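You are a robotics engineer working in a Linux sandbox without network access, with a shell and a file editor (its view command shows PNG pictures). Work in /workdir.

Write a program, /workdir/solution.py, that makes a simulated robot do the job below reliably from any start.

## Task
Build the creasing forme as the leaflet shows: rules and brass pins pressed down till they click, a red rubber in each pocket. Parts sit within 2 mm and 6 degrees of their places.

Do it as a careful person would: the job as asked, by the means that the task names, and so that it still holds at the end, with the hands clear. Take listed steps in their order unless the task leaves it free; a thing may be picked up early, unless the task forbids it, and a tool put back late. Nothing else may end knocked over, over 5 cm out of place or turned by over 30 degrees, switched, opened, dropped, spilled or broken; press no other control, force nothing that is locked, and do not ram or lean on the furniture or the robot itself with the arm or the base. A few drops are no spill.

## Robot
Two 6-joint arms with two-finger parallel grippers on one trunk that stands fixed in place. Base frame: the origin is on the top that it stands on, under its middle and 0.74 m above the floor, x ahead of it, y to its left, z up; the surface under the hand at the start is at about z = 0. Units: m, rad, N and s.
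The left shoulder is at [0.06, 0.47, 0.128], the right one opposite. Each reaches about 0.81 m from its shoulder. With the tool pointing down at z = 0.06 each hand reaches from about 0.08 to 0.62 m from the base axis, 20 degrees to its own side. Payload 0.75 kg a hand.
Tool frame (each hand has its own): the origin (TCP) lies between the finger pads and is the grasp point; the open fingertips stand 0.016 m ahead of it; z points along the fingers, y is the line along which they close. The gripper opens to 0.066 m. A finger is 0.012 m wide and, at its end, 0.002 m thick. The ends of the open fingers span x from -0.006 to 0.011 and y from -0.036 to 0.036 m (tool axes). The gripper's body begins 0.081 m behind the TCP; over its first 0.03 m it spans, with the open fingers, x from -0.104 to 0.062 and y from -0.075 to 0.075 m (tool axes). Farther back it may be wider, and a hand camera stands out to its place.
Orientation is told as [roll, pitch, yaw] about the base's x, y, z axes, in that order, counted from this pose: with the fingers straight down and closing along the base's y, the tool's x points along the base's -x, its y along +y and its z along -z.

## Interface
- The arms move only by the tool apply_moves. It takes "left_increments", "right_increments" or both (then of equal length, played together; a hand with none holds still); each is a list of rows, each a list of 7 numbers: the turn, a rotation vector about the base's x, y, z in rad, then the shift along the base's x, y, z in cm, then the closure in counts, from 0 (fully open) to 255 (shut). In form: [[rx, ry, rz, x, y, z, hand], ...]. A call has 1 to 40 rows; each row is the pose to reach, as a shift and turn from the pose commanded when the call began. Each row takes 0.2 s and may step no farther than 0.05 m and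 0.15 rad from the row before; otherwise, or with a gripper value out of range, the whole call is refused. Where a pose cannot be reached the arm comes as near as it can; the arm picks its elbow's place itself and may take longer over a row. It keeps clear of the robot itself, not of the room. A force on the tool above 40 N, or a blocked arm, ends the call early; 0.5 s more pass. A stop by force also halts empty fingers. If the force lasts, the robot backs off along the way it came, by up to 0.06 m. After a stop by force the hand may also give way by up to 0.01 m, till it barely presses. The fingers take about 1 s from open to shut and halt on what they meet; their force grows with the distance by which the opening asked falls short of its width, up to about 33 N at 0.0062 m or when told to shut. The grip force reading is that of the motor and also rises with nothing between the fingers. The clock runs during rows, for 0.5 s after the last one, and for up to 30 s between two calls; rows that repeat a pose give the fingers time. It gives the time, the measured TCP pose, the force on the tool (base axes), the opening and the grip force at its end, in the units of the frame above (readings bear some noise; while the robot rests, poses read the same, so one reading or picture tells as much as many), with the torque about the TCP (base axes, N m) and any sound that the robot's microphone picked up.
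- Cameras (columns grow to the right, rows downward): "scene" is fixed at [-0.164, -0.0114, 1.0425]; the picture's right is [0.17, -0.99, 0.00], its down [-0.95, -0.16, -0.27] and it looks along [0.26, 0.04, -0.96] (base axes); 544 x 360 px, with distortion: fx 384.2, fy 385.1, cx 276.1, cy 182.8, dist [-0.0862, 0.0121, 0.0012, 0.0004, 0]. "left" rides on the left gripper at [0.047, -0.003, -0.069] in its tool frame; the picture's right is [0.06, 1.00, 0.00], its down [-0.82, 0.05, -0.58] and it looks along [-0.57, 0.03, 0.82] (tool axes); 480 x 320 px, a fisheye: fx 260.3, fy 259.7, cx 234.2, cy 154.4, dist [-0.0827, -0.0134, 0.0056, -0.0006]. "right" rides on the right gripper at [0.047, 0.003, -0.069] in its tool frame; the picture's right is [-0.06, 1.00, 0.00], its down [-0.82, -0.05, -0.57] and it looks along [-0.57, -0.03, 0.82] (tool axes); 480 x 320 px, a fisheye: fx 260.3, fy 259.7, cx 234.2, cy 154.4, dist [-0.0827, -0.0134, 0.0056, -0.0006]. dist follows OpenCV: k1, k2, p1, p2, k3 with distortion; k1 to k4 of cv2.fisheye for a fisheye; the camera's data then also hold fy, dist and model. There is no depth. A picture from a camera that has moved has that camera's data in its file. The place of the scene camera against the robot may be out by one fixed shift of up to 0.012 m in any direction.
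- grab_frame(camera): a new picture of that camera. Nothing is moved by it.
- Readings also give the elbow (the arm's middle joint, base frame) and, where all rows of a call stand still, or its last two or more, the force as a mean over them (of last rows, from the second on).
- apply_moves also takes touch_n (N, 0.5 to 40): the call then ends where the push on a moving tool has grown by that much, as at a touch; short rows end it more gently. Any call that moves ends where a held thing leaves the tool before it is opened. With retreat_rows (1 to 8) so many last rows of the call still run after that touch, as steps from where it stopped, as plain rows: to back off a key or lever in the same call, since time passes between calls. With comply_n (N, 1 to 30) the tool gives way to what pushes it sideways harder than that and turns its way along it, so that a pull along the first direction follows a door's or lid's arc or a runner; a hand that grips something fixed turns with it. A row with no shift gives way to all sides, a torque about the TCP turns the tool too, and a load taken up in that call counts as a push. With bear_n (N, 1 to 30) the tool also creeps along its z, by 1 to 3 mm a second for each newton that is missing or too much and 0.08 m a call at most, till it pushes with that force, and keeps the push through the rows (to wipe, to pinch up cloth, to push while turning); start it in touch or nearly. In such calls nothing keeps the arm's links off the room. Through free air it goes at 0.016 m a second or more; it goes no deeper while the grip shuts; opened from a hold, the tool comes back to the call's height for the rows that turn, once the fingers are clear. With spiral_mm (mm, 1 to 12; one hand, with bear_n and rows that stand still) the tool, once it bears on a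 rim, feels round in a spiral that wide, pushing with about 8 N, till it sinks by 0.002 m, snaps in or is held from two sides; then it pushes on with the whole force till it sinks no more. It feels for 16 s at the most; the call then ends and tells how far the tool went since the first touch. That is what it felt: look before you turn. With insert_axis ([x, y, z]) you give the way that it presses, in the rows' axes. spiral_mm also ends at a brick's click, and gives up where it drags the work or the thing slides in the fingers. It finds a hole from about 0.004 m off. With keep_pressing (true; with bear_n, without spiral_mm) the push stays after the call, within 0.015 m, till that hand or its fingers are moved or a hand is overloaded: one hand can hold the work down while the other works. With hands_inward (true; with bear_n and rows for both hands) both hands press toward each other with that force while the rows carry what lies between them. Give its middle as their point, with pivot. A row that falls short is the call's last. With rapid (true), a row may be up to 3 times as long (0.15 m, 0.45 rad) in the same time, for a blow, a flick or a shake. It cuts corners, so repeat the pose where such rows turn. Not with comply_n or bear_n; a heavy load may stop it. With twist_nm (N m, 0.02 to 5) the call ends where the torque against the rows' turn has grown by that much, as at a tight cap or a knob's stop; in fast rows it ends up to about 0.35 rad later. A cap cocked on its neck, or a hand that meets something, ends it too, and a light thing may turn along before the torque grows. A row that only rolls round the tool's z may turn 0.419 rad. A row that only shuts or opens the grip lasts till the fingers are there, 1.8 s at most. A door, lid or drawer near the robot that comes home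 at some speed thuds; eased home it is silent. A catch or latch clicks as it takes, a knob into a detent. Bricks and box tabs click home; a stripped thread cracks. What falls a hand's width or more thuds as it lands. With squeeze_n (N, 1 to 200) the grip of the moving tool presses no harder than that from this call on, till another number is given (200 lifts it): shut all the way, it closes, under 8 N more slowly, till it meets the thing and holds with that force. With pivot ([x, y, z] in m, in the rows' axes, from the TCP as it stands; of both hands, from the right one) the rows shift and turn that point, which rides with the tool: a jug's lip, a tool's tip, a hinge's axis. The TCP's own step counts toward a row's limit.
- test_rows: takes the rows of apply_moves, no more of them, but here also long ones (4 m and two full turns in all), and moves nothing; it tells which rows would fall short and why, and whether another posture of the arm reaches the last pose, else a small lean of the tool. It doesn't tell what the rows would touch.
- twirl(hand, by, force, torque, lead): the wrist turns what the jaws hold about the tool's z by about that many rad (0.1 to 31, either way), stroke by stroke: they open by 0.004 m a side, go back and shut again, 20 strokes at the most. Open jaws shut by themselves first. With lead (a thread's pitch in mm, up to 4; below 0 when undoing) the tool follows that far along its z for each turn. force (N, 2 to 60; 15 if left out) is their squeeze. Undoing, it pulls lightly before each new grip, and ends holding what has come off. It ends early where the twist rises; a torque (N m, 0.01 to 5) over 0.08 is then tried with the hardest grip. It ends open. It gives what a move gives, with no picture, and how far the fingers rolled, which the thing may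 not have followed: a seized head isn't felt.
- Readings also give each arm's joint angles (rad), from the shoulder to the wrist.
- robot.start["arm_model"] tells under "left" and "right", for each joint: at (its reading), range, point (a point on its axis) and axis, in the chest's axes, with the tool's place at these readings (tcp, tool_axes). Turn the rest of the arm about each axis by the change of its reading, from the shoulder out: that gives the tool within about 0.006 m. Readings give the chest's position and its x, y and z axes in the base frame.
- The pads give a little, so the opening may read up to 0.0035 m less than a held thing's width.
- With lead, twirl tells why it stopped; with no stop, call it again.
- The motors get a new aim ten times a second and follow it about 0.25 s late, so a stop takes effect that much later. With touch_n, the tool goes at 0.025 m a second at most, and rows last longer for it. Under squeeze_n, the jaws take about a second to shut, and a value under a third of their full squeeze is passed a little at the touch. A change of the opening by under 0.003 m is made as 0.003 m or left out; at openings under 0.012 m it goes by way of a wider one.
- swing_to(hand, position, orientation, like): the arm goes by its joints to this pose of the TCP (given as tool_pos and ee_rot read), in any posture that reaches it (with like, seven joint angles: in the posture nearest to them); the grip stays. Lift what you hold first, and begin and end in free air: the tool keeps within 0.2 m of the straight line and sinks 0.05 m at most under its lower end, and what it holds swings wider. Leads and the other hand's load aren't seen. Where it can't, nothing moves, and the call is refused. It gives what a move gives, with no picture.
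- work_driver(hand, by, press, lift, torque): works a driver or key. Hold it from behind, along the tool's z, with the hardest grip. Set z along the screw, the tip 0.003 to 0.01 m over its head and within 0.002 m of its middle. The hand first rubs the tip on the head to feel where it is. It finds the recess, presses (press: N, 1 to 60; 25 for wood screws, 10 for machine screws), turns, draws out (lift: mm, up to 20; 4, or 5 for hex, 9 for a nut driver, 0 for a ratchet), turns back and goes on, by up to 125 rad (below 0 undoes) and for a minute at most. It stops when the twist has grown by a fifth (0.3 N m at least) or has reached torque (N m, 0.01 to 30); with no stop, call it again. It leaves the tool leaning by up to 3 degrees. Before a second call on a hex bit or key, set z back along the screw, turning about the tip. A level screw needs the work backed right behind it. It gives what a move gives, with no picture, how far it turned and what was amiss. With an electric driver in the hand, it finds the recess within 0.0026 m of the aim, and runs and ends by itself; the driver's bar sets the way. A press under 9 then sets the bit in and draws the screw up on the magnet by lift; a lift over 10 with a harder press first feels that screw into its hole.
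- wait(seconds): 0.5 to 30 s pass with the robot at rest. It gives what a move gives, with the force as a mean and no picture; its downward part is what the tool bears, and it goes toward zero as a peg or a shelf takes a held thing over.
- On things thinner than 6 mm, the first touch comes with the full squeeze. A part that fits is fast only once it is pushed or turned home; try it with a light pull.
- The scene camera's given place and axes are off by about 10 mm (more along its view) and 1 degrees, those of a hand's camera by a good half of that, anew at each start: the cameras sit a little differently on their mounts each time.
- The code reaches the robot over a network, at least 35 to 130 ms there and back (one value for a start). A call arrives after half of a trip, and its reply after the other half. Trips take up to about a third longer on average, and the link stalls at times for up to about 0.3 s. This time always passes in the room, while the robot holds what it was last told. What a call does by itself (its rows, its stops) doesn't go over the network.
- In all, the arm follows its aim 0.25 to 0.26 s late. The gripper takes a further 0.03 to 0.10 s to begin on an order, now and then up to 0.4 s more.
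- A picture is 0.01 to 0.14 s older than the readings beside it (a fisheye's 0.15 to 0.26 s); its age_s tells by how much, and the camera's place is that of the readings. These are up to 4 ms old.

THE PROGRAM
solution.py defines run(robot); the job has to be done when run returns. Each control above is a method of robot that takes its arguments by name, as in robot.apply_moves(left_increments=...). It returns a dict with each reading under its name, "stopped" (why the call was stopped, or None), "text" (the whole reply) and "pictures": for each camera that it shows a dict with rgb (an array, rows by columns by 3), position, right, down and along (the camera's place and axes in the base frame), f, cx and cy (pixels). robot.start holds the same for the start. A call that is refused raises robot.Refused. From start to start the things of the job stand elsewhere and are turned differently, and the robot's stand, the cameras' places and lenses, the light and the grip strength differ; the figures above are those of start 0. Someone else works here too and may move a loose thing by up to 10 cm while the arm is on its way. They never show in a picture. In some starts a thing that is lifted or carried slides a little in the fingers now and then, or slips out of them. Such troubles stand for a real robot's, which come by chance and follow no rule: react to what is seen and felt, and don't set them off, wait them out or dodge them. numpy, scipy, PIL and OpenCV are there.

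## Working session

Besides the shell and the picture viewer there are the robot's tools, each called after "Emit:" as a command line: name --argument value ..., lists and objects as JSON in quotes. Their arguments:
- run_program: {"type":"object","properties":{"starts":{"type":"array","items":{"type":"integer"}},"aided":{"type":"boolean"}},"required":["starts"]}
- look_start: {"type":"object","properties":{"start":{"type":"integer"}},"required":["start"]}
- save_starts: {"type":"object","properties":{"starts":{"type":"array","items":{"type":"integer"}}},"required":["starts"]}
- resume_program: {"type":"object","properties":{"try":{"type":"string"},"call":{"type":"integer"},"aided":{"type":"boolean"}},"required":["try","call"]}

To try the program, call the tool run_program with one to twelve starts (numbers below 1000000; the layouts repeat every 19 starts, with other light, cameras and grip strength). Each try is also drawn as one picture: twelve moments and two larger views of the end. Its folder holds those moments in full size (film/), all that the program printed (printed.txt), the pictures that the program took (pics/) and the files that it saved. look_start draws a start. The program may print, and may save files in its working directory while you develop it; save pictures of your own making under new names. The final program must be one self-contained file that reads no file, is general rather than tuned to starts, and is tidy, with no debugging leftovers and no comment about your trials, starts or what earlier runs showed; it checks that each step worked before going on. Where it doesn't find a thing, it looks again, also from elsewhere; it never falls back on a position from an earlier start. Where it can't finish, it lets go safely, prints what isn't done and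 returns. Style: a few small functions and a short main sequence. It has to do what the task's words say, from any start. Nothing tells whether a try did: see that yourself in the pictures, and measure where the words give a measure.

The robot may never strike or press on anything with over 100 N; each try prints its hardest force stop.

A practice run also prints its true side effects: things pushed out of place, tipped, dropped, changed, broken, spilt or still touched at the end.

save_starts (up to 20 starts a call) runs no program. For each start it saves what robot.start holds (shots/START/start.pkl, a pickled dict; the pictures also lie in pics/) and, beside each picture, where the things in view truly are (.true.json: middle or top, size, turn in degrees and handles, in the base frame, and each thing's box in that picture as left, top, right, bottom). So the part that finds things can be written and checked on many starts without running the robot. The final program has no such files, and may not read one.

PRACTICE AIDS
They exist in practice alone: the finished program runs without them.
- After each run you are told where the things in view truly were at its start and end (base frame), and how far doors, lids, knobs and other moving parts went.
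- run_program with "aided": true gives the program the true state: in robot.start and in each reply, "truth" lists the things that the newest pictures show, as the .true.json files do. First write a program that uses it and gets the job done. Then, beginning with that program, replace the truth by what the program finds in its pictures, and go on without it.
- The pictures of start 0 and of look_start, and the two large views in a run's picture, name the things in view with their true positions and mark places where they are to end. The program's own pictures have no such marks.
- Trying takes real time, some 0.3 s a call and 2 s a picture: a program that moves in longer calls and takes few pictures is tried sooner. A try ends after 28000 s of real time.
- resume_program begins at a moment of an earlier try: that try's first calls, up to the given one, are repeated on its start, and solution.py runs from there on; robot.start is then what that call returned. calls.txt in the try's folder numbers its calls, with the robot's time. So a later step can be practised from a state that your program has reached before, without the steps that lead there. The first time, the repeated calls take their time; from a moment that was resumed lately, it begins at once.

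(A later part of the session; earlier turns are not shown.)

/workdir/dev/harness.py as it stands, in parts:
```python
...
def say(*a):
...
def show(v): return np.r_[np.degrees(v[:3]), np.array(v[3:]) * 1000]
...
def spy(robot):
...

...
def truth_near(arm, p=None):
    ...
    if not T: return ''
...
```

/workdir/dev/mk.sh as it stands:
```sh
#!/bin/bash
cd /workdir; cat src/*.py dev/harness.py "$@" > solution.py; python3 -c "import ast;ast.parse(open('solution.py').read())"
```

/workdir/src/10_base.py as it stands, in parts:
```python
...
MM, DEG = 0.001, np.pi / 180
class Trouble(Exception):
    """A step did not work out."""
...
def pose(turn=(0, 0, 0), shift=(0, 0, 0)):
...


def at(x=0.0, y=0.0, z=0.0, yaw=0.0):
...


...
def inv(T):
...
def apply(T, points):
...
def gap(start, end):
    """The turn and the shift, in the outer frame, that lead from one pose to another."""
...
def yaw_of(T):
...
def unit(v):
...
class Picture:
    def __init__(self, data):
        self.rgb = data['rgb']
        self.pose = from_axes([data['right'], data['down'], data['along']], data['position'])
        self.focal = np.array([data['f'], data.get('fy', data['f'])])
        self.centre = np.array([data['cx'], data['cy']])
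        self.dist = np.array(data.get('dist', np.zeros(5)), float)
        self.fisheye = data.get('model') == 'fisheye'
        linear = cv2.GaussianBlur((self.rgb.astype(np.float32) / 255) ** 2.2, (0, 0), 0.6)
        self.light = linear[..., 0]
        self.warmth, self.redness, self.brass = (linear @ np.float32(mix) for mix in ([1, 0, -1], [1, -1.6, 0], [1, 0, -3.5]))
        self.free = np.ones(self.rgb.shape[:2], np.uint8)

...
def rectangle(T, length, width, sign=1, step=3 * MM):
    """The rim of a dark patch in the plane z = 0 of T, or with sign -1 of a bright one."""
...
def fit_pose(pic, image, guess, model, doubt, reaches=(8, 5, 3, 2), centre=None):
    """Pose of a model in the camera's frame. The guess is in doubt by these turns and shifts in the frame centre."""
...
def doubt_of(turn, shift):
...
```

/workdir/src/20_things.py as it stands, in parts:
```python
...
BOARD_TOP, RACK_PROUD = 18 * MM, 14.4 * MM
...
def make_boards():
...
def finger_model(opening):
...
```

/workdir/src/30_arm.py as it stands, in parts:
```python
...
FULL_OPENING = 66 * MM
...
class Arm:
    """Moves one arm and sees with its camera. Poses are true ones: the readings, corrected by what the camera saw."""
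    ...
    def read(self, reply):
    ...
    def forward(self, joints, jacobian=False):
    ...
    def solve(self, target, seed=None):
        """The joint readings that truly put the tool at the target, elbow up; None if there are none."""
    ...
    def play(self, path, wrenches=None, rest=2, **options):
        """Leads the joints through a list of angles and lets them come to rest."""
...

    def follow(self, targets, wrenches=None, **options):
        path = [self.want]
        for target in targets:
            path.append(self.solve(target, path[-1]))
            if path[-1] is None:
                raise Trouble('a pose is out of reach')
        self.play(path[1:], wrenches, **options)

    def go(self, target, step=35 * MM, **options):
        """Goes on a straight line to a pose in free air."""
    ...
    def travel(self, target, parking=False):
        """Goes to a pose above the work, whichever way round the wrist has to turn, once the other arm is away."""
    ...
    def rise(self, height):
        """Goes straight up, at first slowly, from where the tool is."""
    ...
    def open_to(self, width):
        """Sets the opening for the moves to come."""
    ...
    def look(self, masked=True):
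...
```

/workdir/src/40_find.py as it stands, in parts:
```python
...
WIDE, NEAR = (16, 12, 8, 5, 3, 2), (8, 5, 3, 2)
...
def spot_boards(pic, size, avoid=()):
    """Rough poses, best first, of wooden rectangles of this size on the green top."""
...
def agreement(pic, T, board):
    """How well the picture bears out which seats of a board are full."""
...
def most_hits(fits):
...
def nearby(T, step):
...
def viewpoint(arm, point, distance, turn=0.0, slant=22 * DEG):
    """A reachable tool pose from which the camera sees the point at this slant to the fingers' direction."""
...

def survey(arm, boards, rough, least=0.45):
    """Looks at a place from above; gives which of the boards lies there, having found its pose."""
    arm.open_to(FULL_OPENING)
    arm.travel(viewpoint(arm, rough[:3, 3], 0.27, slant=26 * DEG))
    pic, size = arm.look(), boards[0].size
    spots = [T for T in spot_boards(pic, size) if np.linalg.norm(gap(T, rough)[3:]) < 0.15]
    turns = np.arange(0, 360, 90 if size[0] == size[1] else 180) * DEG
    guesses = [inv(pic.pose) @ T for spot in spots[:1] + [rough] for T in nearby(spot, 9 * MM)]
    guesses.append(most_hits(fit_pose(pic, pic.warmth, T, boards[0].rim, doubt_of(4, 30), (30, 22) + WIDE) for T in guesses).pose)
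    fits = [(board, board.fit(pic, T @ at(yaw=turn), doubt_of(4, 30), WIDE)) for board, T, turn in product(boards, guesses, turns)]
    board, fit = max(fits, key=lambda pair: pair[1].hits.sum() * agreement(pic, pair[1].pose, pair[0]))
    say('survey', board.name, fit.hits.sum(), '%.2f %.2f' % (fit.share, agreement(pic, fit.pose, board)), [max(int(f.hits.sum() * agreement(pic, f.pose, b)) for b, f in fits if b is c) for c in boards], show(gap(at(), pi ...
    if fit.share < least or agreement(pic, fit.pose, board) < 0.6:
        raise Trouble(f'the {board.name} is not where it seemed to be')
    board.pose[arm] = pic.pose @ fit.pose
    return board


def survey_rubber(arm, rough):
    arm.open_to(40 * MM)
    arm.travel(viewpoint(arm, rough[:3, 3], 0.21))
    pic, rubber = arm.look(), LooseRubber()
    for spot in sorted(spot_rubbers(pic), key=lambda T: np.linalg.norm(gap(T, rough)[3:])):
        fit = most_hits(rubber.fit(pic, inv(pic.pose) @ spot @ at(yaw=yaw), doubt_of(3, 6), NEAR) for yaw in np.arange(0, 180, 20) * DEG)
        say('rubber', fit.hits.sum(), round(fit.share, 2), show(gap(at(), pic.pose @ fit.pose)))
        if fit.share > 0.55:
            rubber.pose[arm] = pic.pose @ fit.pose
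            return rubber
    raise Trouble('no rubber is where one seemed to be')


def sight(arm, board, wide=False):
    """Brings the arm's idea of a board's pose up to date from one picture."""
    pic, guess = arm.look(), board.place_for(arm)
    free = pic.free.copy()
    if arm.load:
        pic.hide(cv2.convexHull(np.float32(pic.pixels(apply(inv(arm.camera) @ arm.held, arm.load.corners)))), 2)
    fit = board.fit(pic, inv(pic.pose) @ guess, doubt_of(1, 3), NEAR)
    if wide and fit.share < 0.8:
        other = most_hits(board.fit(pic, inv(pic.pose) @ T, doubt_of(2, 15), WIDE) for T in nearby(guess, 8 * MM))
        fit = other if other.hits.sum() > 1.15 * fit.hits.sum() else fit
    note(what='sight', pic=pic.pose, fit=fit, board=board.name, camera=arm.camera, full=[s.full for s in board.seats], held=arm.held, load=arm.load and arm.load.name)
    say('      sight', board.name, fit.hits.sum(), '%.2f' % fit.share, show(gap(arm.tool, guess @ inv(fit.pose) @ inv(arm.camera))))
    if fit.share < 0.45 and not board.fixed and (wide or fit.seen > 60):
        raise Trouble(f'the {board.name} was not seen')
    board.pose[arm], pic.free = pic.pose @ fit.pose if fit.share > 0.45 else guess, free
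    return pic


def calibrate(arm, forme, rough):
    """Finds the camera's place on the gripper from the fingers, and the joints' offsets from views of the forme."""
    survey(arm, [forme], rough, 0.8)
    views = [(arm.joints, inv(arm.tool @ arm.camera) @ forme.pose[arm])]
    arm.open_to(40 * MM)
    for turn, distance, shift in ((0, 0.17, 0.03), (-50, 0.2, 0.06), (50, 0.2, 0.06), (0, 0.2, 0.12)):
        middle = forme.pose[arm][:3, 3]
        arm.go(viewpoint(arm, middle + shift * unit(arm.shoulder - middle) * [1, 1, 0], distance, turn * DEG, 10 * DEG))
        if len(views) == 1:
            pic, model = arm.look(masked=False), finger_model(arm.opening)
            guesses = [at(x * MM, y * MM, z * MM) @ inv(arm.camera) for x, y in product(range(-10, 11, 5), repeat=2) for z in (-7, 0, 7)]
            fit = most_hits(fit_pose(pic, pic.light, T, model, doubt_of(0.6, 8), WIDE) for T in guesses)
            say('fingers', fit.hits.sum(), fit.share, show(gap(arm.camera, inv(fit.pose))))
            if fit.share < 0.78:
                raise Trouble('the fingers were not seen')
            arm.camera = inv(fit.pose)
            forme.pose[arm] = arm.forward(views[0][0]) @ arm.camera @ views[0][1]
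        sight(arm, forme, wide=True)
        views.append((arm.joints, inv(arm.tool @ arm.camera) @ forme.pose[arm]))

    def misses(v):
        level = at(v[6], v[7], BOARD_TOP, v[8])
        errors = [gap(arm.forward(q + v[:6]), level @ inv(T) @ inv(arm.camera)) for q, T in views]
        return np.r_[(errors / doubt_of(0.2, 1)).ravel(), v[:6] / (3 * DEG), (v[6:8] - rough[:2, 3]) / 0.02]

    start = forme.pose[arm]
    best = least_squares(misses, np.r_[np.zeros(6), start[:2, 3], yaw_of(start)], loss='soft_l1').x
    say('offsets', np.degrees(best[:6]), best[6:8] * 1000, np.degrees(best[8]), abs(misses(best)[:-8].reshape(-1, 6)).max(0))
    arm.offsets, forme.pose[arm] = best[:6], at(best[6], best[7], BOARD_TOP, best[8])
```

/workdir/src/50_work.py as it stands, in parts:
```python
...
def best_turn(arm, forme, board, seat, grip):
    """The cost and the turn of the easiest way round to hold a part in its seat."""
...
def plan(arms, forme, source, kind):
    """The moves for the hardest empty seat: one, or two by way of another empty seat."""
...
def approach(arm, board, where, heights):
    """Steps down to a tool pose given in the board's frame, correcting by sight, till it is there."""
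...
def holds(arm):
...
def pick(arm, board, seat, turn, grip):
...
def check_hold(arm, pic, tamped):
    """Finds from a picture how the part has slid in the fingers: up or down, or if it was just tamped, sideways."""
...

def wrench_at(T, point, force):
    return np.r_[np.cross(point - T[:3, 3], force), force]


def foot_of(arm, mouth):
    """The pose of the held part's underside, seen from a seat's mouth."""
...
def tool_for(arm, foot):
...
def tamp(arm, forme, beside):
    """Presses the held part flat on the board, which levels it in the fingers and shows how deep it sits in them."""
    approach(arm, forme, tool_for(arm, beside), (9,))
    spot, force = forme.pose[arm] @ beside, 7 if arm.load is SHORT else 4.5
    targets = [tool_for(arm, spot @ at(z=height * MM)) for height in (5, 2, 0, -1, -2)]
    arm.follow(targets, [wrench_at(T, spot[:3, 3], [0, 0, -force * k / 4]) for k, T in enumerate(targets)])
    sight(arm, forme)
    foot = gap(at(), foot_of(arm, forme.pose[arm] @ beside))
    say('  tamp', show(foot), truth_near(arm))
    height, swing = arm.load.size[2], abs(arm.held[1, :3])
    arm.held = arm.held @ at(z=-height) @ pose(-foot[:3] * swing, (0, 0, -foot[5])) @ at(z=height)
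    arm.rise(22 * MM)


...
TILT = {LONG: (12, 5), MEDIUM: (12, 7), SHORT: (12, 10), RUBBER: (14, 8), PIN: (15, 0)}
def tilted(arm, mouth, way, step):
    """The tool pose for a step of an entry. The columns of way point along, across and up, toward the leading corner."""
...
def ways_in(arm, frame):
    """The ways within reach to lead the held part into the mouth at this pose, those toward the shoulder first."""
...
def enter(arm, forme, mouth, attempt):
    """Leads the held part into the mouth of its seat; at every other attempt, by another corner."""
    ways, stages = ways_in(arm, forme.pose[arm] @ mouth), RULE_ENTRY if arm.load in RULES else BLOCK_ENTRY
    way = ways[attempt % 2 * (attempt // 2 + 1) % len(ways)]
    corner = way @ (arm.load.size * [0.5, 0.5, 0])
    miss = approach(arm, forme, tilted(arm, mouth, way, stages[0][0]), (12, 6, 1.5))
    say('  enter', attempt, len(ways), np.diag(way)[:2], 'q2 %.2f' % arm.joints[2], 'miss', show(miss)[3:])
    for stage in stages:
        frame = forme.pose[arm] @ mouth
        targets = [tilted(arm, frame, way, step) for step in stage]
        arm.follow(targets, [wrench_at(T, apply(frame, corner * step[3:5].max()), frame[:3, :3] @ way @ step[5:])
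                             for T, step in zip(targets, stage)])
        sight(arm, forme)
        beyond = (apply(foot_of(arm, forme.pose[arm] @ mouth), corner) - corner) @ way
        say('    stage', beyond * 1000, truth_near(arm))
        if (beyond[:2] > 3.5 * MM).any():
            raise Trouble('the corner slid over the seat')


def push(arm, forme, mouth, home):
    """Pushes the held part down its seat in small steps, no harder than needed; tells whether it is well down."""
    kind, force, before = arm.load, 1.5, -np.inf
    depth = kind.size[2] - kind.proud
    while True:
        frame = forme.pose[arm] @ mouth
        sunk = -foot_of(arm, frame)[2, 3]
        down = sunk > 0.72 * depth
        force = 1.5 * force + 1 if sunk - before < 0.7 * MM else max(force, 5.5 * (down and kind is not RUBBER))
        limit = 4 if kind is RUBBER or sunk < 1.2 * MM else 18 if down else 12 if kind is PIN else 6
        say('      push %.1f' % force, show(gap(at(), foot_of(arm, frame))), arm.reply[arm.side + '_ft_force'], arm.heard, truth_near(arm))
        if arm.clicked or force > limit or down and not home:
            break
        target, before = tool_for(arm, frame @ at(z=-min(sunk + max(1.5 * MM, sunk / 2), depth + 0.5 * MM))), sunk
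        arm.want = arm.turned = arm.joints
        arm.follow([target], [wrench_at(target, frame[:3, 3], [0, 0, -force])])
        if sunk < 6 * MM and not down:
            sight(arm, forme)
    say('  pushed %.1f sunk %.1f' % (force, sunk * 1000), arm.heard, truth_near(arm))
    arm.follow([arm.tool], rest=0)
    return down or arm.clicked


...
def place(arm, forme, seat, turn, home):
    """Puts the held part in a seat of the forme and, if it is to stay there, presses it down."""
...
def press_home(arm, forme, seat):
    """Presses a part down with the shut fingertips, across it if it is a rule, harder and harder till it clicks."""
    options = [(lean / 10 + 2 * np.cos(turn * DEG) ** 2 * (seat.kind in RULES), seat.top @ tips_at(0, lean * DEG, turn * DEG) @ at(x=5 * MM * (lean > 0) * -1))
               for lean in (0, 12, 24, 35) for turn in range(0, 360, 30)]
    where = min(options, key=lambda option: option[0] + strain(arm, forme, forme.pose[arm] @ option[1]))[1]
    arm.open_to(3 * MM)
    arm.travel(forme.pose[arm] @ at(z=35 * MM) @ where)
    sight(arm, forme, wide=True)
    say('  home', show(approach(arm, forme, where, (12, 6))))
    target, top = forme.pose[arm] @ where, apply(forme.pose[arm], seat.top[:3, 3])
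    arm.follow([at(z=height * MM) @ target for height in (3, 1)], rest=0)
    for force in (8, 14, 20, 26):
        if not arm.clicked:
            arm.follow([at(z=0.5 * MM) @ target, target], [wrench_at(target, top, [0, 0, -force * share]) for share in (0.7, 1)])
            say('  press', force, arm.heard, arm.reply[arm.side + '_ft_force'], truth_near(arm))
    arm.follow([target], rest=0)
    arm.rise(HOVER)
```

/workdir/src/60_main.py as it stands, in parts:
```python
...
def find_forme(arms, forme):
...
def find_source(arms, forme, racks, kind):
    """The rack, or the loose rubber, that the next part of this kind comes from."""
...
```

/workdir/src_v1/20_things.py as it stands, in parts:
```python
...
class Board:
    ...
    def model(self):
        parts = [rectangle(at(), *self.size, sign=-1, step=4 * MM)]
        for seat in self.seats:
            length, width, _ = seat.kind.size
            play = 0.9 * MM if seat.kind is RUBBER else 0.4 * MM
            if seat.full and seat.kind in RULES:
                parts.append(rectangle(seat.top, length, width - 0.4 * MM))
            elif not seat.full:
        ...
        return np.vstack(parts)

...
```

```bash
cd /workdir; cp -r src src_v2; python3 - <<'E'
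def sub(path, old, new):
    s=open(path).read(); assert s.count(old)==1,(path,old,s.count(old)); open(path,'w').write(s.replace(old,new))
F='src/30_arm.py'
sub(F,'''    def follow(self, targets, wrenches=None, **options):
        path = [self.want]
        for target in targets:
            path.append(self.solve(target, path[-1]))
            if path[-1] is None:
                raise Trouble('a pose is out of reach')
        self.play(path[1:], wrenches, **options)
''','''    def follow(self, targets, forces=None, point=None, steady=False, **options):
        """Leads the tool through poses, pushing with these forces at a point. The shoulder, which sticks the most, is not
        turned back for a small step, or if steady, not turned at all: the tool leans a little about the point instead."""
        path, wrenches = [self.want], []
        for target, force in zip(targets, np.zeros((len(targets), 3)) if forces is None else forces):
            joints, lever = self.solve(target, path[-1]), np.zeros(3) if point is None else point - target[:3, 3]
            if joints is None:
                raise Trouble('a pose is out of reach')
            back = path[-1][1] - joints[1]
            if steady or 0 < back * self.way[1] < 0.012:
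                J = self.forward(joints + self.offsets, True)[1]
                lean = np.linalg.solve(J, np.r_[J[:3, 1], np.cross(lever, J[:3, 1])])
                joints = joints + lean * back / lean[1]
            path.append(joints)
            wrenches.append(np.r_[np.cross(lever, force), force])
        self.play(path[1:], wrenches, **options)
''')
F='src/50_work.py'
sub(F,'''def wrench_at(T, point, force):
    return np.r_[np.cross(point - T[:3, 3], force), force]


''','')
sub(F,"[wrench_at(T, spot[:3, 3], [0, 0, -force * k / 4]) for k, T in enumerate(targets)])","[[0, 0, -force * k / 4] for k in range(5)], spot[:3, 3])")
sub(F,'''        arm.follow(targets, [wrench_at(T, apply(frame, corner * step[3:5].max()), frame[:3, :3] @ way @ step[5:])
                             for T, step in zip(targets, stage)])
''','''        arm.follow(targets, stage[:, 5:] @ (frame[:3, :3] @ way).T, apply(frame, corner))
''')
sub(F,"[wrench_at(target, frame[:3, 3], [0, 0, -force])])","[[0, 0, -force]], frame[:3, 3])")
sub(F,"[wrench_at(target, top, [0, 0, -force * share]) for share in (0.7, 1)])","[[0, 0, -force * share] for share in (0.7, 1)], top)")
E
grep -n wrench_at src/*.py
cat > dev/e16.py <<'E'
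def table(F, H):
    return [np.array(s, float) for s in (
 [(-3, -1.7, 0.5, 1, 1, 0, 0, 0)],
 [(-3, -1.7, -0.8, 1, 1, 0, 0, -F / 2)],
 [(-3, -1.0, -1.0, 1, 1, 0, H / 3, -F)],
 [(-3, -0.3, -1.1, 1, 1, 0, H * 2 / 3, -F)],
 [(-3, 0.3, -1.3, 1, 1, 0, H, -F)],
 [(-3, 0.5, -1.8, 1, 1, 0, H, -F)],
 [(-3, .5, -2.0, .8, 1, 0, H / 2, -F), (-3, .4, -2.3, .6, 1, 0, H / 2, -F)],
 [(-3, .3, -2.6, .4, 1, 0, H / 3, -F), (-3, .2, -2.9, .2, 1, 0, H / 4, -F / 2), (-3, 0, -3.2, 0, 1, 0, 0, -F / 3)],
 [(-1.5, 0, -3.5, 0, 1, .3, 0, -.3), (0, 0, -3.5, 0, 1, .8, 0, -.3), (1.2, 0, -3.5, 0, 1, 1.2, 0, -.3)],
 [(1.4, 0, -3.5, 0, .7, 1.3, 0, -.3), (1.4, 0, -3.7, 0, .45, 1.3, 0, -.5), (1.2, 0, -4.0, 0, .2, 1.2, 0, -.8), (0.5, 0, -5.0, 0, 0, .5, 0, -1.2)])]
def trial(arm, forme, mouth, name, roll, F, H):
    kind = arm.load; TILT[kind] = (roll, TILT[kind][1])
    way = ways_in(arm, forme.pose[arm] @ mouth)[0]; corner = way @ (kind.size * [.5, .5, 0])
    rad = unit(((forme.pose[arm] @ mouth)[:3, 3] - arm.shoulder) * [1, 1, 0]) @ (forme.pose[arm] @ mouth)[:3, :2]
    miss = approach(arm, forme, tilted(arm, mouth, way, np.array([-3, -1.7, 2, 1, 1])), (12, 6, 1))
    out = []; q2 = arm.joints[2]
    where = lambda: (apply(foot_of(arm, forme.pose[arm] @ mouth), corner) - corner) @ way * 1000
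    out.append('%.1f,%.1f,%.1f' % tuple(where()))
    for k, stage in enumerate(table(F, H)):
        frame = forme.pose[arm] @ mouth
        arm.follow([tilted(arm, frame, way, s) for s in stage], stage[:, 5:] @ (frame[:3, :3] @ way).T, apply(frame, corner), steady=k < 6)
        if k in (1, 5, 7, 9): sight(arm, forme)
        c = where(); t = truth_near(arm).split(' t')
        out.append(('%.1f,%.1f' % tuple(c[1:]) if k not in (5, 7, 8, 9) else '%.1f,%.1f,%.1f' % tuple(c)) + (' t' + t[1].split()[0] if k in (5, 7, 9) and len(t) > 1 else ''))
        if c[1] > 3.5 or c[0] > 4: break
    ok = len(out) == 11 and c[2] < -2.5 and abs(c[0]) < 1.8
    say('T', 'OK' if ok else 'XX', kind.name[0], name, 'rad%.1f' % abs(rad[1]), 'q%.1f' % q2, 'l%d' % np.degrees(np.arccos(-arm.held[2, 2])), '|'.join(out))
VARIANTS = dict(a=(12, 1.0, 0.8), b=(12, 2.0, 1.4), c=(8, 1.2, 0.8))
def run(robot):
    robot = spy(robot)
    arms = [Arm(robot, side) for side in ('left', 'right')]
    arms[0].other, arms[1].other = arms[::-1]
    forme, racks = make_boards()
    find_forme(arms, forme)
    for kind in RULES:
        m = plan(arms, forme, find_source(arms, forme, racks, kind), kind)[0]; arm = m.arm
        pick(arm, m.source, m.seat, m.turn, m.grip)
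        options = sorted([(*best_turn(arm, forme, forme, s, m.grip), i) for i, s in enumerate(forme.seats) if s.kind is kind and s is not m.target])
        for seat, turn in [(forme.seats[options[0][2]], options[0][1]), (m.target, m.target_turn)]:
            mouth = seat.pose @ at(yaw=turn)
            aside = at(y=8 * MM * np.sign(mouth[:3, 3] @ mouth[:3, 1] + 1e-6)); above = mouth @ aside @ at(z=22 * MM)
            for name, v in VARIANTS.items():
                try:
                    arm.travel(forme.pose[arm] @ tool_for(arm, above @ at(z=13 * MM)))
                    check_hold(arm, sight(arm, forme, wide=True), False)
                    tamp(arm, forme, mouth @ aside)
                    arm.go(forme.pose[arm] @ tool_for(arm, above))
                    check_hold(arm, sight(arm, forme), True)
                    trial(arm, forme, mouth, name, *v)
                except Trouble as trouble:
                    say('T !!', kind.name[0], name, trouble)
                    if not holds(arm): return
                arm.rise(28 * MM)
        TILT[kind] = (12, TILT[kind][1])
        place(arm, forme, seat, turn, True)
E
dev/mk.sh dev/e16.py; head -40 runs/026_start5/out.txt | cut -c1-160
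```

```text
survey forme 713 1.00 0.89 [635] [ -0.14  -1.55  92.46 433.02 -11.32  16.74]
fingers 163 0.9157303370786517 [-0.22  0.08 -0.18  0.66  1.35  2.03]
      sight forme 600 1.00 [ 0.38 -0.29  0.25  4.69  2.9  -2.24]
      sight forme 562 1.00 [ 0.    0.56 -0.06  0.53 -1.55 -0.01]
      sight forme 632 0.99 [-0.16 -0.5  -0.23 -3.84 -1.77  0.91]
      sight forme 526 1.00 [-0.24  0.54  0.19 -0.3   0.49  0.57]
offsets [-1.62 -0.05 -0.25  1.63  0.38 -2.82] [435.29  -6.73] 91.20882114667748 [0.43 1.48 0.94 2.   1.74 1.02]
survey forme 429 0.56 0.85 [362] [ -2.36 -11.92 -88.53 448.5   16.02  -6.59]
   not forme the forme is not where it seemed to be
survey forme 736 1.00 0.87 [639] [  0.14   0.06  91.16 434.61  -6.52  17.38]
fingers 164 0.9213483146067416 [-0.07  0.05 -0.09 -0.05 -0.17 -0.09]
      sight forme 608 1.00 [ 0.96 -1.1   1.52 -4.   -3.03 -3.36]
      sight forme 566 1.00 [-0.03  0.13  0.05  1.58 -0.57  1.86]
      sight forme 620 1.00 [-0.13 -0.37 -0.12 -2.78 -2.2   0.14]
      sight forme 516 1.00 [0.05 0.06 0.29 1.43 1.79 0.99]
offsets [-1.11 -0.62  0.69  1.7  -0.09 -2.55] [429.83  -8.92] 90.98589451661468 [0.49 1.09 0.94 1.82 1.46 1.85]
survey forme 420 0.55 0.92 [384] [ -2.41 -11.86 -89.35 450.8   14.78  -6.16]
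   not forme the forme is not where it seemed to be
survey forme 82 0.10 0.51 [42] [  -8.93   -0.23    2.8   544.6  -372.42  -87.15]
   not forme the forme is not where it seemed to be
survey forme 410 0.53 0.91 [372] [ -2.44 -11.84 -89.22 450.57  14.3   -6.51]
   not forme the forme is not where it seemed to be
survey forme 405 0.53 0.87 [351] [ -2.52 -11.9  -89.59 451.12  13.51  -7.86]
   not forme the forme is not where it seemed to be
survey forme 709 0.96 0.96 [683] [-11.93   3.7   90.41 446.85 -50.16  -8.7 ]
fingers 175 0.9831460674157303 [-0.25  0.03  0.46 -8.49  2.62 -3.97]
      sight forme 227 0.49 [-0.08  0.24 -1.69 11.24 -6.08 -6.26]
      sight forme 460 1.00 [-0.28  0.35  0.51 -4.05 -5.39  0.57]
      sight forme 480 0.99 [ 0.02  0.61  0.56  1.96 -4.95 -2.56]
      sight forme 602 1.00 [ 0.35 -0.37 -0.94 -2.18  3.99  2.89]
offsets [-6.52 -0.25 -0.85 10.7  -1.86 -1.14] [461.75 -19.84] 86.38903754335182 [ 1.01  2.17  1.76  0.99 12.73  0.66]
survey forme 706 1.00 0.84 [594] [  0.09   0.08  91.07 429.67  -9.46  19.13]
fingers 165 0.9269662921348315 [-0.03  0.02 -0.02 -0.03 -0.05  0.01]
      sight forme 607 1.00 [ 0.68 -0.87  1.61 -1.98 -4.12 -1.91]
      sight forme 569 1.00 [0.1  0.2  0.15 2.54 0.1  1.11]
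      sight forme 623 1.00 [-0.   -0.36  0.02 -3.44 -1.17 -0.41]
      sight forme 522 1.00 [-0.    0.24  0.07  0.75  0.83  0.57]
offsets [-0.58 -0.19  0.03  1.7   0.17 -2.45] [426.42 -13.29] 90.62387147227028 [0.32 1.01 0.66 2.45 1.23 0.63]
checkpoint 87
survey rack of short rules 303 0.84 0.94 [132, 286] [ -0.12  -0.29  89.23 403.46 300.91  19.01]
```

```bash
cd /workdir; python3 - <<'E'
F='src/40_find.py'
s=open(F).read()
a=s.index('def survey(arm'); b=s.index('def survey_rubber(')
s=s[:a]+'''def levelled(T):
    return at(*T[:2, 3], BOARD_TOP, yaw_of(T))


def identify(pic, boards, rough):
    """The board that fits the picture best near a rough place, and its fit."""
    size = boards[0].size
    spots = [T for T in spot_boards(pic, size) if np.linalg.norm(gap(T, rough)[3:]) < 0.15]
    turns = np.arange(0, 360, 90 if size[0] == size[1] else 180) * DEG
    guesses = [inv(pic.pose) @ T @ at(yaw=turn) for spot in spots[:1] + [rough] for T in nearby(spot, 9 * MM) for turn in turns]
    fits = [(board, board.fit(pic, guess, doubt_of(5, 30), WIDE)) for board in boards for guess in guesses]
    return max(fits, key=lambda pair: pair[1].hits.sum() * agreement(pic, pair[1].pose, pair[0]))


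def survey(arm, boards, rough, least=0.45):
    """Looks at a place from above; gives which of the boards lies there, having found its pose."""
    arm.open_to(FULL_OPENING)
    arm.travel(viewpoint(arm, rough[:3, 3], 0.27, slant=26 * DEG))
    pic = arm.look()
    board, fit = identify(pic, boards, rough)
    if fit.share < least:
        rough = levelled(pic.pose @ fit.pose)
        pic.pose = rough @ inv(fit.pose)
        board, fit = identify(pic, boards, rough)
    say('survey', board.name, fit.hits.sum(), '%.2f %.2f' % (fit.share, agreement(pic, fit.pose, board)), show(gap(at(), arm.tool @ arm.camera @ fit.pose)))
    if fit.share < least or agreement(pic, fit.pose, board) < 0.6:
        raise Trouble(f'the {board.name} is not where it seemed to be')
    board.pose[arm] = arm.tool @ arm.camera @ fit.pose
    return board


'''+s[b:]
a=s.index('def calibrate(')
s=s[:a]+'''def find_camera(arm):
    """Finds the camera's place on the gripper from how it sees the fingers."""
    pic, model = arm.look(masked=False), finger_model(arm.opening)
    guesses = [at(x * MM, y * MM, z * MM) @ inv(arm.camera) for x, y in product(range(-10, 11, 5), repeat=2) for z in (-7, 0, 7)]
    fit = most_hits(fit_pose(pic, pic.light, T, model, doubt_of(0.6, 8), WIDE) for T in guesses)
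    say('fingers', fit.hits.sum(), fit.share, show(gap(arm.camera, inv(fit.pose))))
    if fit.share < 0.78:
        raise Trouble('the fingers were not seen')
    arm.camera = inv(fit.pose)


def find_offsets(arm, forme, views):
    """Finds the joints' offsets with which all views, each joint angles and a pose seen, show one level forme."""
    def misses(v):
        errors = [gap(arm.forward(q + v[:6]), at(v[6], v[7], BOARD_TOP, v[8]) @ inv(T) @ inv(arm.camera)) for q, T in views]
        return np.r_[(errors / doubt_of(0.2, 1)).ravel(), v[:6] / (3 * DEG)]

    start = forme.pose[arm]
    best = least_squares(misses, np.r_[arm.offsets, start[:2, 3], yaw_of(start)], loss='soft_l1').x
    say('offsets', np.degrees(best[:6]), best[6:8] * 1000, np.degrees(best[8]), abs(misses(best)[:-6].reshape(-1, 6)).max(0))
    arm.offsets, forme.pose[arm] = best[:6], at(best[6], best[7], BOARD_TOP, best[8])


def calibrate(arm, forme, rough):
    """Gets to know an arm and its camera from several views of the forme."""
    survey(arm, [forme], rough, 0.8)
    views = [(arm.joints, inv(arm.tool @ arm.camera) @ forme.pose[arm])]
    arm.open_to(40 * MM)
    for count, (turn, distance, shift) in enumerate(((0, 0.18, 0.03), (-50, 0.2, 0.06), (50, 0.2, 0.06), (0, 0.2, 0.12))):
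        find_offsets(arm, forme, views)
        middle = forme.pose[arm][:3, 3]
        arm.go(viewpoint(arm, middle + shift * unit(arm.shoulder - middle) * [1, 1, 0], distance, turn * DEG, 10 * DEG))
        if not count:
            find_camera(arm)
            find_offsets(arm, forme, views)
        if sight(arm, forme, wide=True).share > 0.8:
            views.append((arm.joints, inv(arm.tool @ arm.camera) @ forme.pose[arm]))
    if len(views) < 4:
        raise Trouble('the forme was not seen well')
    find_offsets(arm, forme, views)
'''
s=s.replace('''    board.pose[arm], pic.free = pic.pose @ fit.pose if fit.share > 0.45 else guess, free
''','''    board.pose[arm], pic.free, pic.share = pic.pose @ fit.pose if fit.share > 0.45 else guess, free, fit.share
''')
open(F,'w').write(s)
F='src/10_base.py'
s=open(F).read()
s=s.replace("self.free = np.ones(self.rgb.shape[:2], np.uint8)","self.free, self.share = np.ones(self.rgb.shape[:2], np.uint8), 0")
open(F,'w').write(s)
E
dev/mk.sh dev/e16.py; grep -n "rim" src/*.py | head
```

```text
src/10_base.py:119:def edge(a, b, brighter, step=3 * MM, trim=1 * MM):
src/10_base.py:122:    count = max(1, int((length - 2 * trim) / step))
src/10_base.py:123:    along = trim + (np.arange(count) + 0.5) / count * (length - 2 * trim)
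src/10_base.py:128:    """The rim of a dark patch in the plane z = 0 of T, or with sign -1 of a bright one."""
src/20_things.py:36:        self.rim = rectangle(at(), *self.size, sign=-1, step=4 * MM)
src/20_things.py:45:        parts = [self.rim]
src/40_find.py:27:        body, rim, ring = (m / m.sum() for m in (out < 0, (out < 0) & (out > -15 * MM), (out > 3 * MM) & (out < 20 * MM)))
src/40_find.py:28:        scores.append(cv2.filter2D(wood, -1, (body + rim) / 2 - ring, borderType=cv2.BORDER_CONSTANT)
src/40_find.py:29:                      - cv2.filter2D(green, -1, (body + rim) / 2, borderType=cv2.BORDER_CONSTANT))
```

```bash
cd /workdir; cp src_v2/20_things.py src/20_things.py; python3 - <<'E'
F='/workdir/src/20_things.py'
s=open(F).read()
s=s.replace("        self.rim = rectangle(at(), *self.size, sign=-1, step=4 * MM)\n","").replace("parts = [self.rim]","parts = [rectangle(at(), *self.size, sign=-1, step=4 * MM)]")
open(F,'w').write(s)
E
dev/mk.sh dev/e16.py
```

```text
(no output)
```

Emit:
run_program --starts '[0,5,6,7,11,14]' --aided true

```text
start 0: the program ran to its end; ended at 757 s after 806 calls; force stops 0; side effects: none; picture: runs/027_start0/film.png
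truly, at the start (base frame, m): ejection rubber middle [0.04, -0.094, 0.009], turned -118.0 degrees; ejection rubber middle [0.039, -0.155, 0.009], turned -115.0 degrees; ejection rubber middle [-0.01, -0.278, 0.009], turned -51.0 degrees; ejection rubber middle [-0.005, -0.334, 0.009], turned -84.0 degrees; long creasing rule middle [0.297, 0.363, 0.022], turned -99.0 degrees; long creasing rule middle [0.292, 0.327, 0.022], turned -99.0 degrees; long creasing rule middle [0.286, 0.291, 0.022], turned -99.0 degrees; long creasing rule middle [0.281, 0.256, 0.022], turned -99.0 degrees; medium creasing rule middle [0.209, -0.238, 0.022], turned -108.0 degrees; medium creasing rule middle [0.243, -0.25, 0.022], turned -108.0 degrees; medium creasing rule middle [0.277, -0.261, 0.022], turned -108.0 degrees; medium creasing rule middle [0.312, -0.272, 0.022], turned -108.0 degrees; short creasing rule middle [0.186, -0.309, 0.022], turned -108.0 degrees; short creasing rule middle [0.22, -0.32, 0.022], turned -108.0 degrees; short creasing rule middle [0.254, -0.331, 0.022], turned -108.0 degrees; short creasing rule middle [0.289, -0.342, 0.022], turned -108.0 degrees
truly, at the end (base frame, m): ejection rubber middle [0.04, -0.094, 0.009], turned -118.0 degrees; ejection rubber middle [0.039, -0.155, 0.009], turned -115.0 degrees; ejection rubber middle [-0.01, -0.278, 0.009], turned -51.0 degrees; ejection rubber middle [-0.005, -0.334, 0.009], turned -84.0 degrees; long creasing rule middle [0.175, -0.05, 0.018], turned -90.0 degrees; long creasing rule middle [0.292, 0.328, 0.022], turned -98.0 degrees; long creasing rule middle [0.286, 0.292, 0.022], turned -98.0 degrees; long creasing rule middle [0.281, 0.257, 0.022], turned -98.0 degrees; medium creasing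 rule middle [0.26, 0.08, 0.018], turned -90.0 degrees; medium creasing rule middle [0.242, -0.25, 0.022], turned -108.0 degrees; medium creasing rule middle [0.277, -0.261, 0.022], turned -108.0 degrees; medium creasing rule middle [0.311, -0.273, 0.022], turned -108.0 degrees; short creasing rule middle [0.128, 0.03, 0.018], turned -90.0 degrees; short creasing rule middle [0.254, -0.332, 0.022], turned -108.0 degrees; short creasing rule middle [0.288, -0.343, 0.022], turned -108.0 degrees; long rule holder middle [0.267, 0.313, 0.009], turned -98.0 degrees

start 5: the program ran to its end; ended at 759 s after 793 calls; force stops 0; side effects: none; picture: runs/027_start5/film.png
truly, at the start (base frame, m): ejection rubber middle [0.562, 0.158, 0.009], turned 129.0 degrees; ejection rubber middle [0.562, 0.217, 0.009], turned 102.0 degrees; ejection rubber middle [0.598, 0.274, 0.009], turned 126.0 degrees; ejection rubber middle [0.541, 0.373, 0.009], turned 103.0 degrees; long creasing rule middle [0.36, -0.373, 0.022], turned 72.0 degrees; long creasing rule middle [0.371, -0.338, 0.022], turned 72.0 degrees; long creasing rule middle [0.382, -0.304, 0.022], turned 72.0 degrees; long creasing rule middle [0.393, -0.27, 0.022], turned 72.0 degrees; medium creasing rule middle [0.455, 0.27, 0.022], turned 89.0 degrees; medium creasing rule middle [0.419, 0.27, 0.022], turned 89.0 degrees; medium creasing rule middle [0.383, 0.271, 0.022], turned 89.0 degrees; medium creasing rule middle [0.347, 0.272, 0.022], turned 89.0 degrees; short creasing rule middle [0.457, 0.344, 0.022], turned 89.0 degrees; short creasing rule middle [0.421, 0.344, 0.022], turned 89.0 degrees; short creasing rule middle [0.385, 0.345, 0.022], turned 89.0 degrees; short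 creasing rule middle [0.349, 0.346, 0.022], turned 89.0 degrees
truly, at the end (base frame, m): ejection rubber middle [0.562, 0.158, 0.009], turned 129.0 degrees; ejection rubber middle [0.562, 0.217, 0.009], turned 102.0 degrees; ejection rubber middle [0.598, 0.274, 0.009], turned 126.0 degrees; ejection rubber middle [0.541, 0.373, 0.009], turned 103.0 degrees; long creasing rule middle [0.425, -0.01, 0.018], turned -90.0 degrees; long creasing rule middle [0.37, -0.339, 0.022], turned 72.0 degrees; long creasing rule middle [0.381, -0.305, 0.022], turned 72.0 degrees; long creasing rule middle [0.392, -0.271, 0.022], turned 72.0 degrees; medium creasing rule middle [0.453, 0.27, 0.022], turned 89.0 degrees; medium creasing rule middle [0.417, 0.271, 0.022], turned 89.0 degrees; medium creasing rule middle [0.51, 0.02, 0.018], turned -90.0 degrees; medium creasing rule middle [0.345, 0.273, 0.022], turned 89.0 degrees; short creasing rule middle [0.455, 0.344, 0.022], turned 89.0 degrees; short creasing rule middle [0.419, 0.345, 0.022], turned 89.0 degrees; short creasing rule middle [0.383, 0.346, 0.022], turned 89.0 degrees; short creasing rule middle [0.378, 0.07, 0.017], turned 90.0 degrees

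start 6: the program ran to its end; ended at 787 s after 778 calls; force stops 0; side effects: none; picture: runs/027_start6/film.png
truly, at the start (base frame, m): ejection rubber middle [0.067, -0.202, 0.009], turned -47.0 degrees; ejection rubber middle [0.097, -0.158, 0.009], turned -113.0 degrees; ejection rubber middle [0.008, -0.242, 0.009], turned -37.0 degrees; ejection rubber middle [0.093, -0.26, 0.009], turned -103.0 degrees; long creasing rule middle [0.222, 0.39, 0.022], turned -76.0 degrees; long creasing rule middle [0.231, 0.355, 0.022], turned -76.0 degrees; long creasing rule middle [0.239, 0.32, 0.022], turned -76.0 degrees; long creasing rule middle [0.248, 0.285, 0.022], turned -76.0 degrees; medium creasing rule middle [0.211, -0.226, 0.022], turned -105.0 degrees; medium creasing rule middle [0.245, -0.235, 0.022], turned -105.0 degrees; medium creasing rule middle [0.28, -0.245, 0.022], turned -105.0 degrees; medium creasing rule middle [0.315, -0.254, 0.022], turned -105.0 degrees; short creasing rule middle [0.191, -0.298, 0.022], turned -105.0 degrees; short creasing rule middle [0.226, -0.307, 0.022], turned -105.0 degrees; short creasing rule middle [0.261, -0.316, 0.022], turned -105.0 degrees; short creasing rule middle [0.296, -0.326, 0.022], turned -105.0 degrees
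truly, at the end (base frame, m): ejection rubber middle [0.067, -0.202, 0.009], turned -47.0 degrees; ejection rubber middle [0.097, -0.158, 0.009], turned -113.0 degrees; ejection rubber middle [0.008, -0.242, 0.009], turned -37.0 degrees; ejection rubber middle [0.093, -0.26, 0.009], turned -103.0 degrees; long creasing rule middle [0.175, -0.05, 0.017], turned -90.0 degrees; long creasing rule middle [0.23, 0.355, 0.022], turned -76.0 degrees; long creasing rule middle [0.239, 0.32, 0.022], turned -76.0 degrees; long creasing rule middle [0.248, 0.285, 0.022], turned -76.0 degrees; medium creasing rule middle [0.09, -0.02, 0.017], turned -90.0 degrees; medium creasing rule middle [0.245, -0.236, 0.022], turned -105.0 degrees; medium creasing rule middle [0.28, -0.245, 0.022], turned -105.0 degrees; medium creasing rule middle [0.315, -0.255, 0.022], turned -105.0 degrees; short creasing rule middle [0.222, -0.07, 0.018], turned -90.0 degrees; short creasing rule middle [0.226, -0.307, 0.022], turned -105.0 degrees; short creasing rule middle [0.261, -0.317, 0.022], turned -105.0 degrees; short creasing rule middle [0.296, -0.326, 0.022], turned -105.0 degrees

start 7: the program crashed; ended at 289 s after 270 calls; force stops 0; side effects: none; picture: runs/027_start7/film.png
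truly, at the start (base frame, m): ejection rubber middle [0.068, -0.207, 0.009], turned -115.0 degrees; ejection rubber middle [0.007, -0.247, 0.009], turned -67.0 degrees; ejection rubber middle [0.019, -0.319, 0.009], turned -107.0 degrees; ejection rubber middle [0.136, -0.281, 0.009], turned -110.0 degrees; long creasing rule middle [0.265, 0.387, 0.022], turned -76.0 degrees; long creasing rule middle [0.274, 0.352, 0.022], turned -76.0 degrees; long creasing rule middle [0.282, 0.317, 0.022], turned -76.0 degrees; long creasing rule middle [0.291, 0.282, 0.022], turned -76.0 degrees; medium creasing rule middle [0.196, -0.257, 0.022], turned -88.0 degrees; medium creasing rule middle [0.232, -0.256, 0.022], turned -88.0 degrees; medium creasing rule middle [0.268, -0.254, 0.022], turned -88.0 degrees; medium creasing rule middle [0.304, -0.253, 0.022], turned -88.0 degrees; short creasing rule middle [0.199, -0.331, 0.022], turned -88.0 degrees; short creasing rule middle [0.235, -0.33, 0.022], turned -88.0 degrees; short creasing rule middle [0.271, -0.328, 0.022], turned -88.0 degrees; short creasing rule middle [0.307, -0.327, 0.022], turned -88.0 degrees
truly, at the end (base frame, m): ejection rubber middle [0.068, -0.207, 0.009], turned -115.0 degrees; ejection rubber middle [0.007, -0.247, 0.009], turned -67.0 degrees; ejection rubber middle [0.019, -0.319, 0.009], turned -107.0 degrees; ejection rubber middle [0.136, -0.281, 0.009], turned -110.0 degrees; long creasing rule middle [0.175, -0.05, 0.017], turned -90.0 degrees; long creasing rule middle [0.273, 0.353, 0.022], turned -76.0 degrees; long creasing rule middle [0.282, 0.318, 0.022], turned -76.0 degrees; long creasing rule middle [0.29, 0.283, 0.022], turned -76.0 degrees; medium creasing rule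 middle [0.196, -0.257, 0.022], turned -88.0 degrees; medium creasing rule middle [0.232, -0.256, 0.022], turned -88.0 degrees; medium creasing rule middle [0.268, -0.254, 0.022], turned -88.0 degrees; medium creasing rule middle [0.304, -0.253, 0.022], turned -88.0 degrees; short creasing rule middle [0.199, -0.331, 0.022], turned -88.0 degrees; short creasing rule middle [0.235, -0.33, 0.022], turned -88.0 degrees; short creasing rule middle [0.271, -0.328, 0.022], turned -88.0 degrees; short creasing rule middle [0.307, -0.327, 0.022], turned -88.0 degrees
Traceback (most recent call last):
  File "solution.py", line 1208, in run
    pick(arm, m.source, m.seat, m.turn, m.grip)
    ~~~~^^^^^^^^^^^^^^^^^^^^^^^^^^^^^^^^^^^^^^^
  File "solution.py", line 813, in pick
    miss = approach(arm, board, top @ grip, (20, 7, 0))
  File "solution.py", line 796, in approach
    sight(arm, board)
    ~~~~~^^^^^^^^^^^^
  File "solution.py", line 681, in sight
    raise Trouble(f'the {board.name} was not seen')
<run_path>.Trouble: the rack of short rules was not seen

start 11: the program ran to its end; ended at 828 s after 833 calls; force stops 0; side effects: none; picture: runs/027_start11/film.png
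truly, at the start (base frame, m): ejection rubber middle [0.101, -0.204, 0.009], turned -60.0 degrees; ejection rubber middle [0.159, -0.235, 0.009], turned -128.0 degrees; ejection rubber middle [0.135, -0.281, 0.009], turned -47.0 degrees; ejection rubber middle [0.075, -0.255, 0.009], turned -57.0 degrees; long creasing rule middle [0.249, 0.337, 0.022], turned -50.0 degrees; long creasing rule middle [0.272, 0.31, 0.022], turned -50.0 degrees; long creasing rule middle [0.295, 0.282, 0.022], turned -50.0 degrees; long creasing rule middle [0.318, 0.255, 0.022], turned -50.0 degrees; medium creasing rule middle [0.24, -0.216, 0.022], turned -92.0 degrees; medium creasing rule middle [0.276, -0.217, 0.022], turned -92.0 degrees; medium creasing rule middle [0.312, -0.218, 0.022], turned -92.0 degrees; medium creasing rule middle [0.348, -0.219, 0.022], turned -92.0 degrees; short creasing rule middle [0.237, -0.289, 0.022], turned -92.0 degrees; short creasing rule middle [0.273, -0.291, 0.022], turned -92.0 degrees; short creasing rule middle [0.309, -0.292, 0.022], turned -92.0 degrees; short creasing rule middle [0.345, -0.293, 0.022], turned -92.0 degrees
truly, at the end (base frame, m): ejection rubber middle [0.101, -0.204, 0.009], turned -60.0 degrees; ejection rubber middle [0.159, -0.235, 0.009], turned -128.0 degrees; ejection rubber middle [0.135, -0.281, 0.009], turned -47.0 degrees; ejection rubber middle [0.075, -0.255, 0.009], turned -57.0 degrees; long creasing rule middle [0.175, -0.05, 0.018], turned -90.0 degrees; long creasing rule middle [0.272, 0.31, 0.022], turned -50.0 degrees; long creasing rule middle [0.295, 0.282, 0.022], turned -50.0 degrees; long creasing rule middle [0.318, 0.255, 0.022], turned -50.0 degrees; medium creasing rule middle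 [0.26, 0.079, 0.023], turned -90.0 degrees; medium creasing rule middle [0.346, -0.221, 0.022], turned -92.0 degrees; short creasing rule middle [0.222, 0.03, 0.017], turned -90.0 degrees; short creasing rule middle [0.272, -0.292, 0.022], turned -92.0 degrees; short creasing rule middle [0.308, -0.293, 0.022], turned -92.0 degrees; short creasing rule middle [0.344, -0.295, 0.022], turned -92.0 degrees; brass lay pin middle [0.195, 0.281, 0.022], turned -50.0 degrees; brass lay pin middle [0.224, 0.247, 0.022], turned -50.0 degrees

start 14: the program ran to its end; ended at 820 s after 896 calls; force stops 0; side effects: none; picture: runs/027_start14/film.png
truly, at the start (base frame, m): ejection rubber middle [0.335, 0.089, 0.009], turned 85.0 degrees; ejection rubber middle [0.34, 0.205, 0.009], turned 66.0 degrees; ejection rubber middle [0.356, 0.281, 0.009], turned 132.0 degrees; ejection rubber middle [0.283, 0.215, 0.009], turned 59.0 degrees; long creasing rule middle [0.256, -0.403, 0.022], turned 87.0 degrees; long creasing rule middle [0.258, -0.367, 0.022], turned 87.0 degrees; long creasing rule middle [0.26, -0.331, 0.022], turned 87.0 degrees; long creasing rule middle [0.262, -0.295, 0.022], turned 87.0 degrees; medium creasing rule middle [0.185, 0.166, 0.022], turned 69.0 degrees; medium creasing rule middle [0.151, 0.179, 0.022], turned 69.0 degrees; medium creasing rule middle [0.117, 0.192, 0.022], turned 69.0 degrees; medium creasing rule middle [0.084, 0.204, 0.022], turned 69.0 degrees; short creasing rule middle [0.211, 0.236, 0.022], turned 69.0 degrees; short creasing rule middle [0.177, 0.248, 0.022], turned 69.0 degrees; short creasing rule middle [0.143, 0.261, 0.022], turned 69.0 degrees; short creasing rule middle [0.11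, 0.274, 0.022], turned 69.0 degrees
truly, at the end (base frame, m): ejection rubber middle [0.335, 0.089, 0.009], turned 85.0 degrees; ejection rubber middle [0.34, 0.205, 0.009], turned 66.0 degrees; ejection rubber middle [0.356, 0.281, 0.009], turned 132.0 degrees; ejection rubber middle [0.283, 0.215, 0.009], turned 59.0 degrees; long creasing rule middle [0.175, 0.0, 0.017], turned 90.0 degrees; long creasing rule middle [0.258, -0.367, 0.022], turned 87.0 degrees; long creasing rule middle [0.26, -0.331, 0.022], turned 87.0 degrees; long creasing rule middle [0.262, -0.295, 0.022], turned 87.0 degrees; medium creasing rule middle [0.09, -0.13, 0.018], turned 90.0 degrees; short creasing rule middle [0.211, 0.237, 0.022], turned 69.0 degrees; short creasing rule middle [0.177, 0.25, 0.022], turned 69.0 degrees; short creasing rule middle [0.222, -0.08, 0.018], turned 90.0 degrees; brass lay pin middle [0.333, -0.399, 0.022], turned 87.0 degrees; brass lay pin middle [0.335, -0.354, 0.022], turned 87.0 degrees; brass lay pin middle [0.338, -0.309, 0.022], turned 87.0 degrees; long rule holder middle [0.281, -0.351, 0.009], turned 87.0 degrees
```

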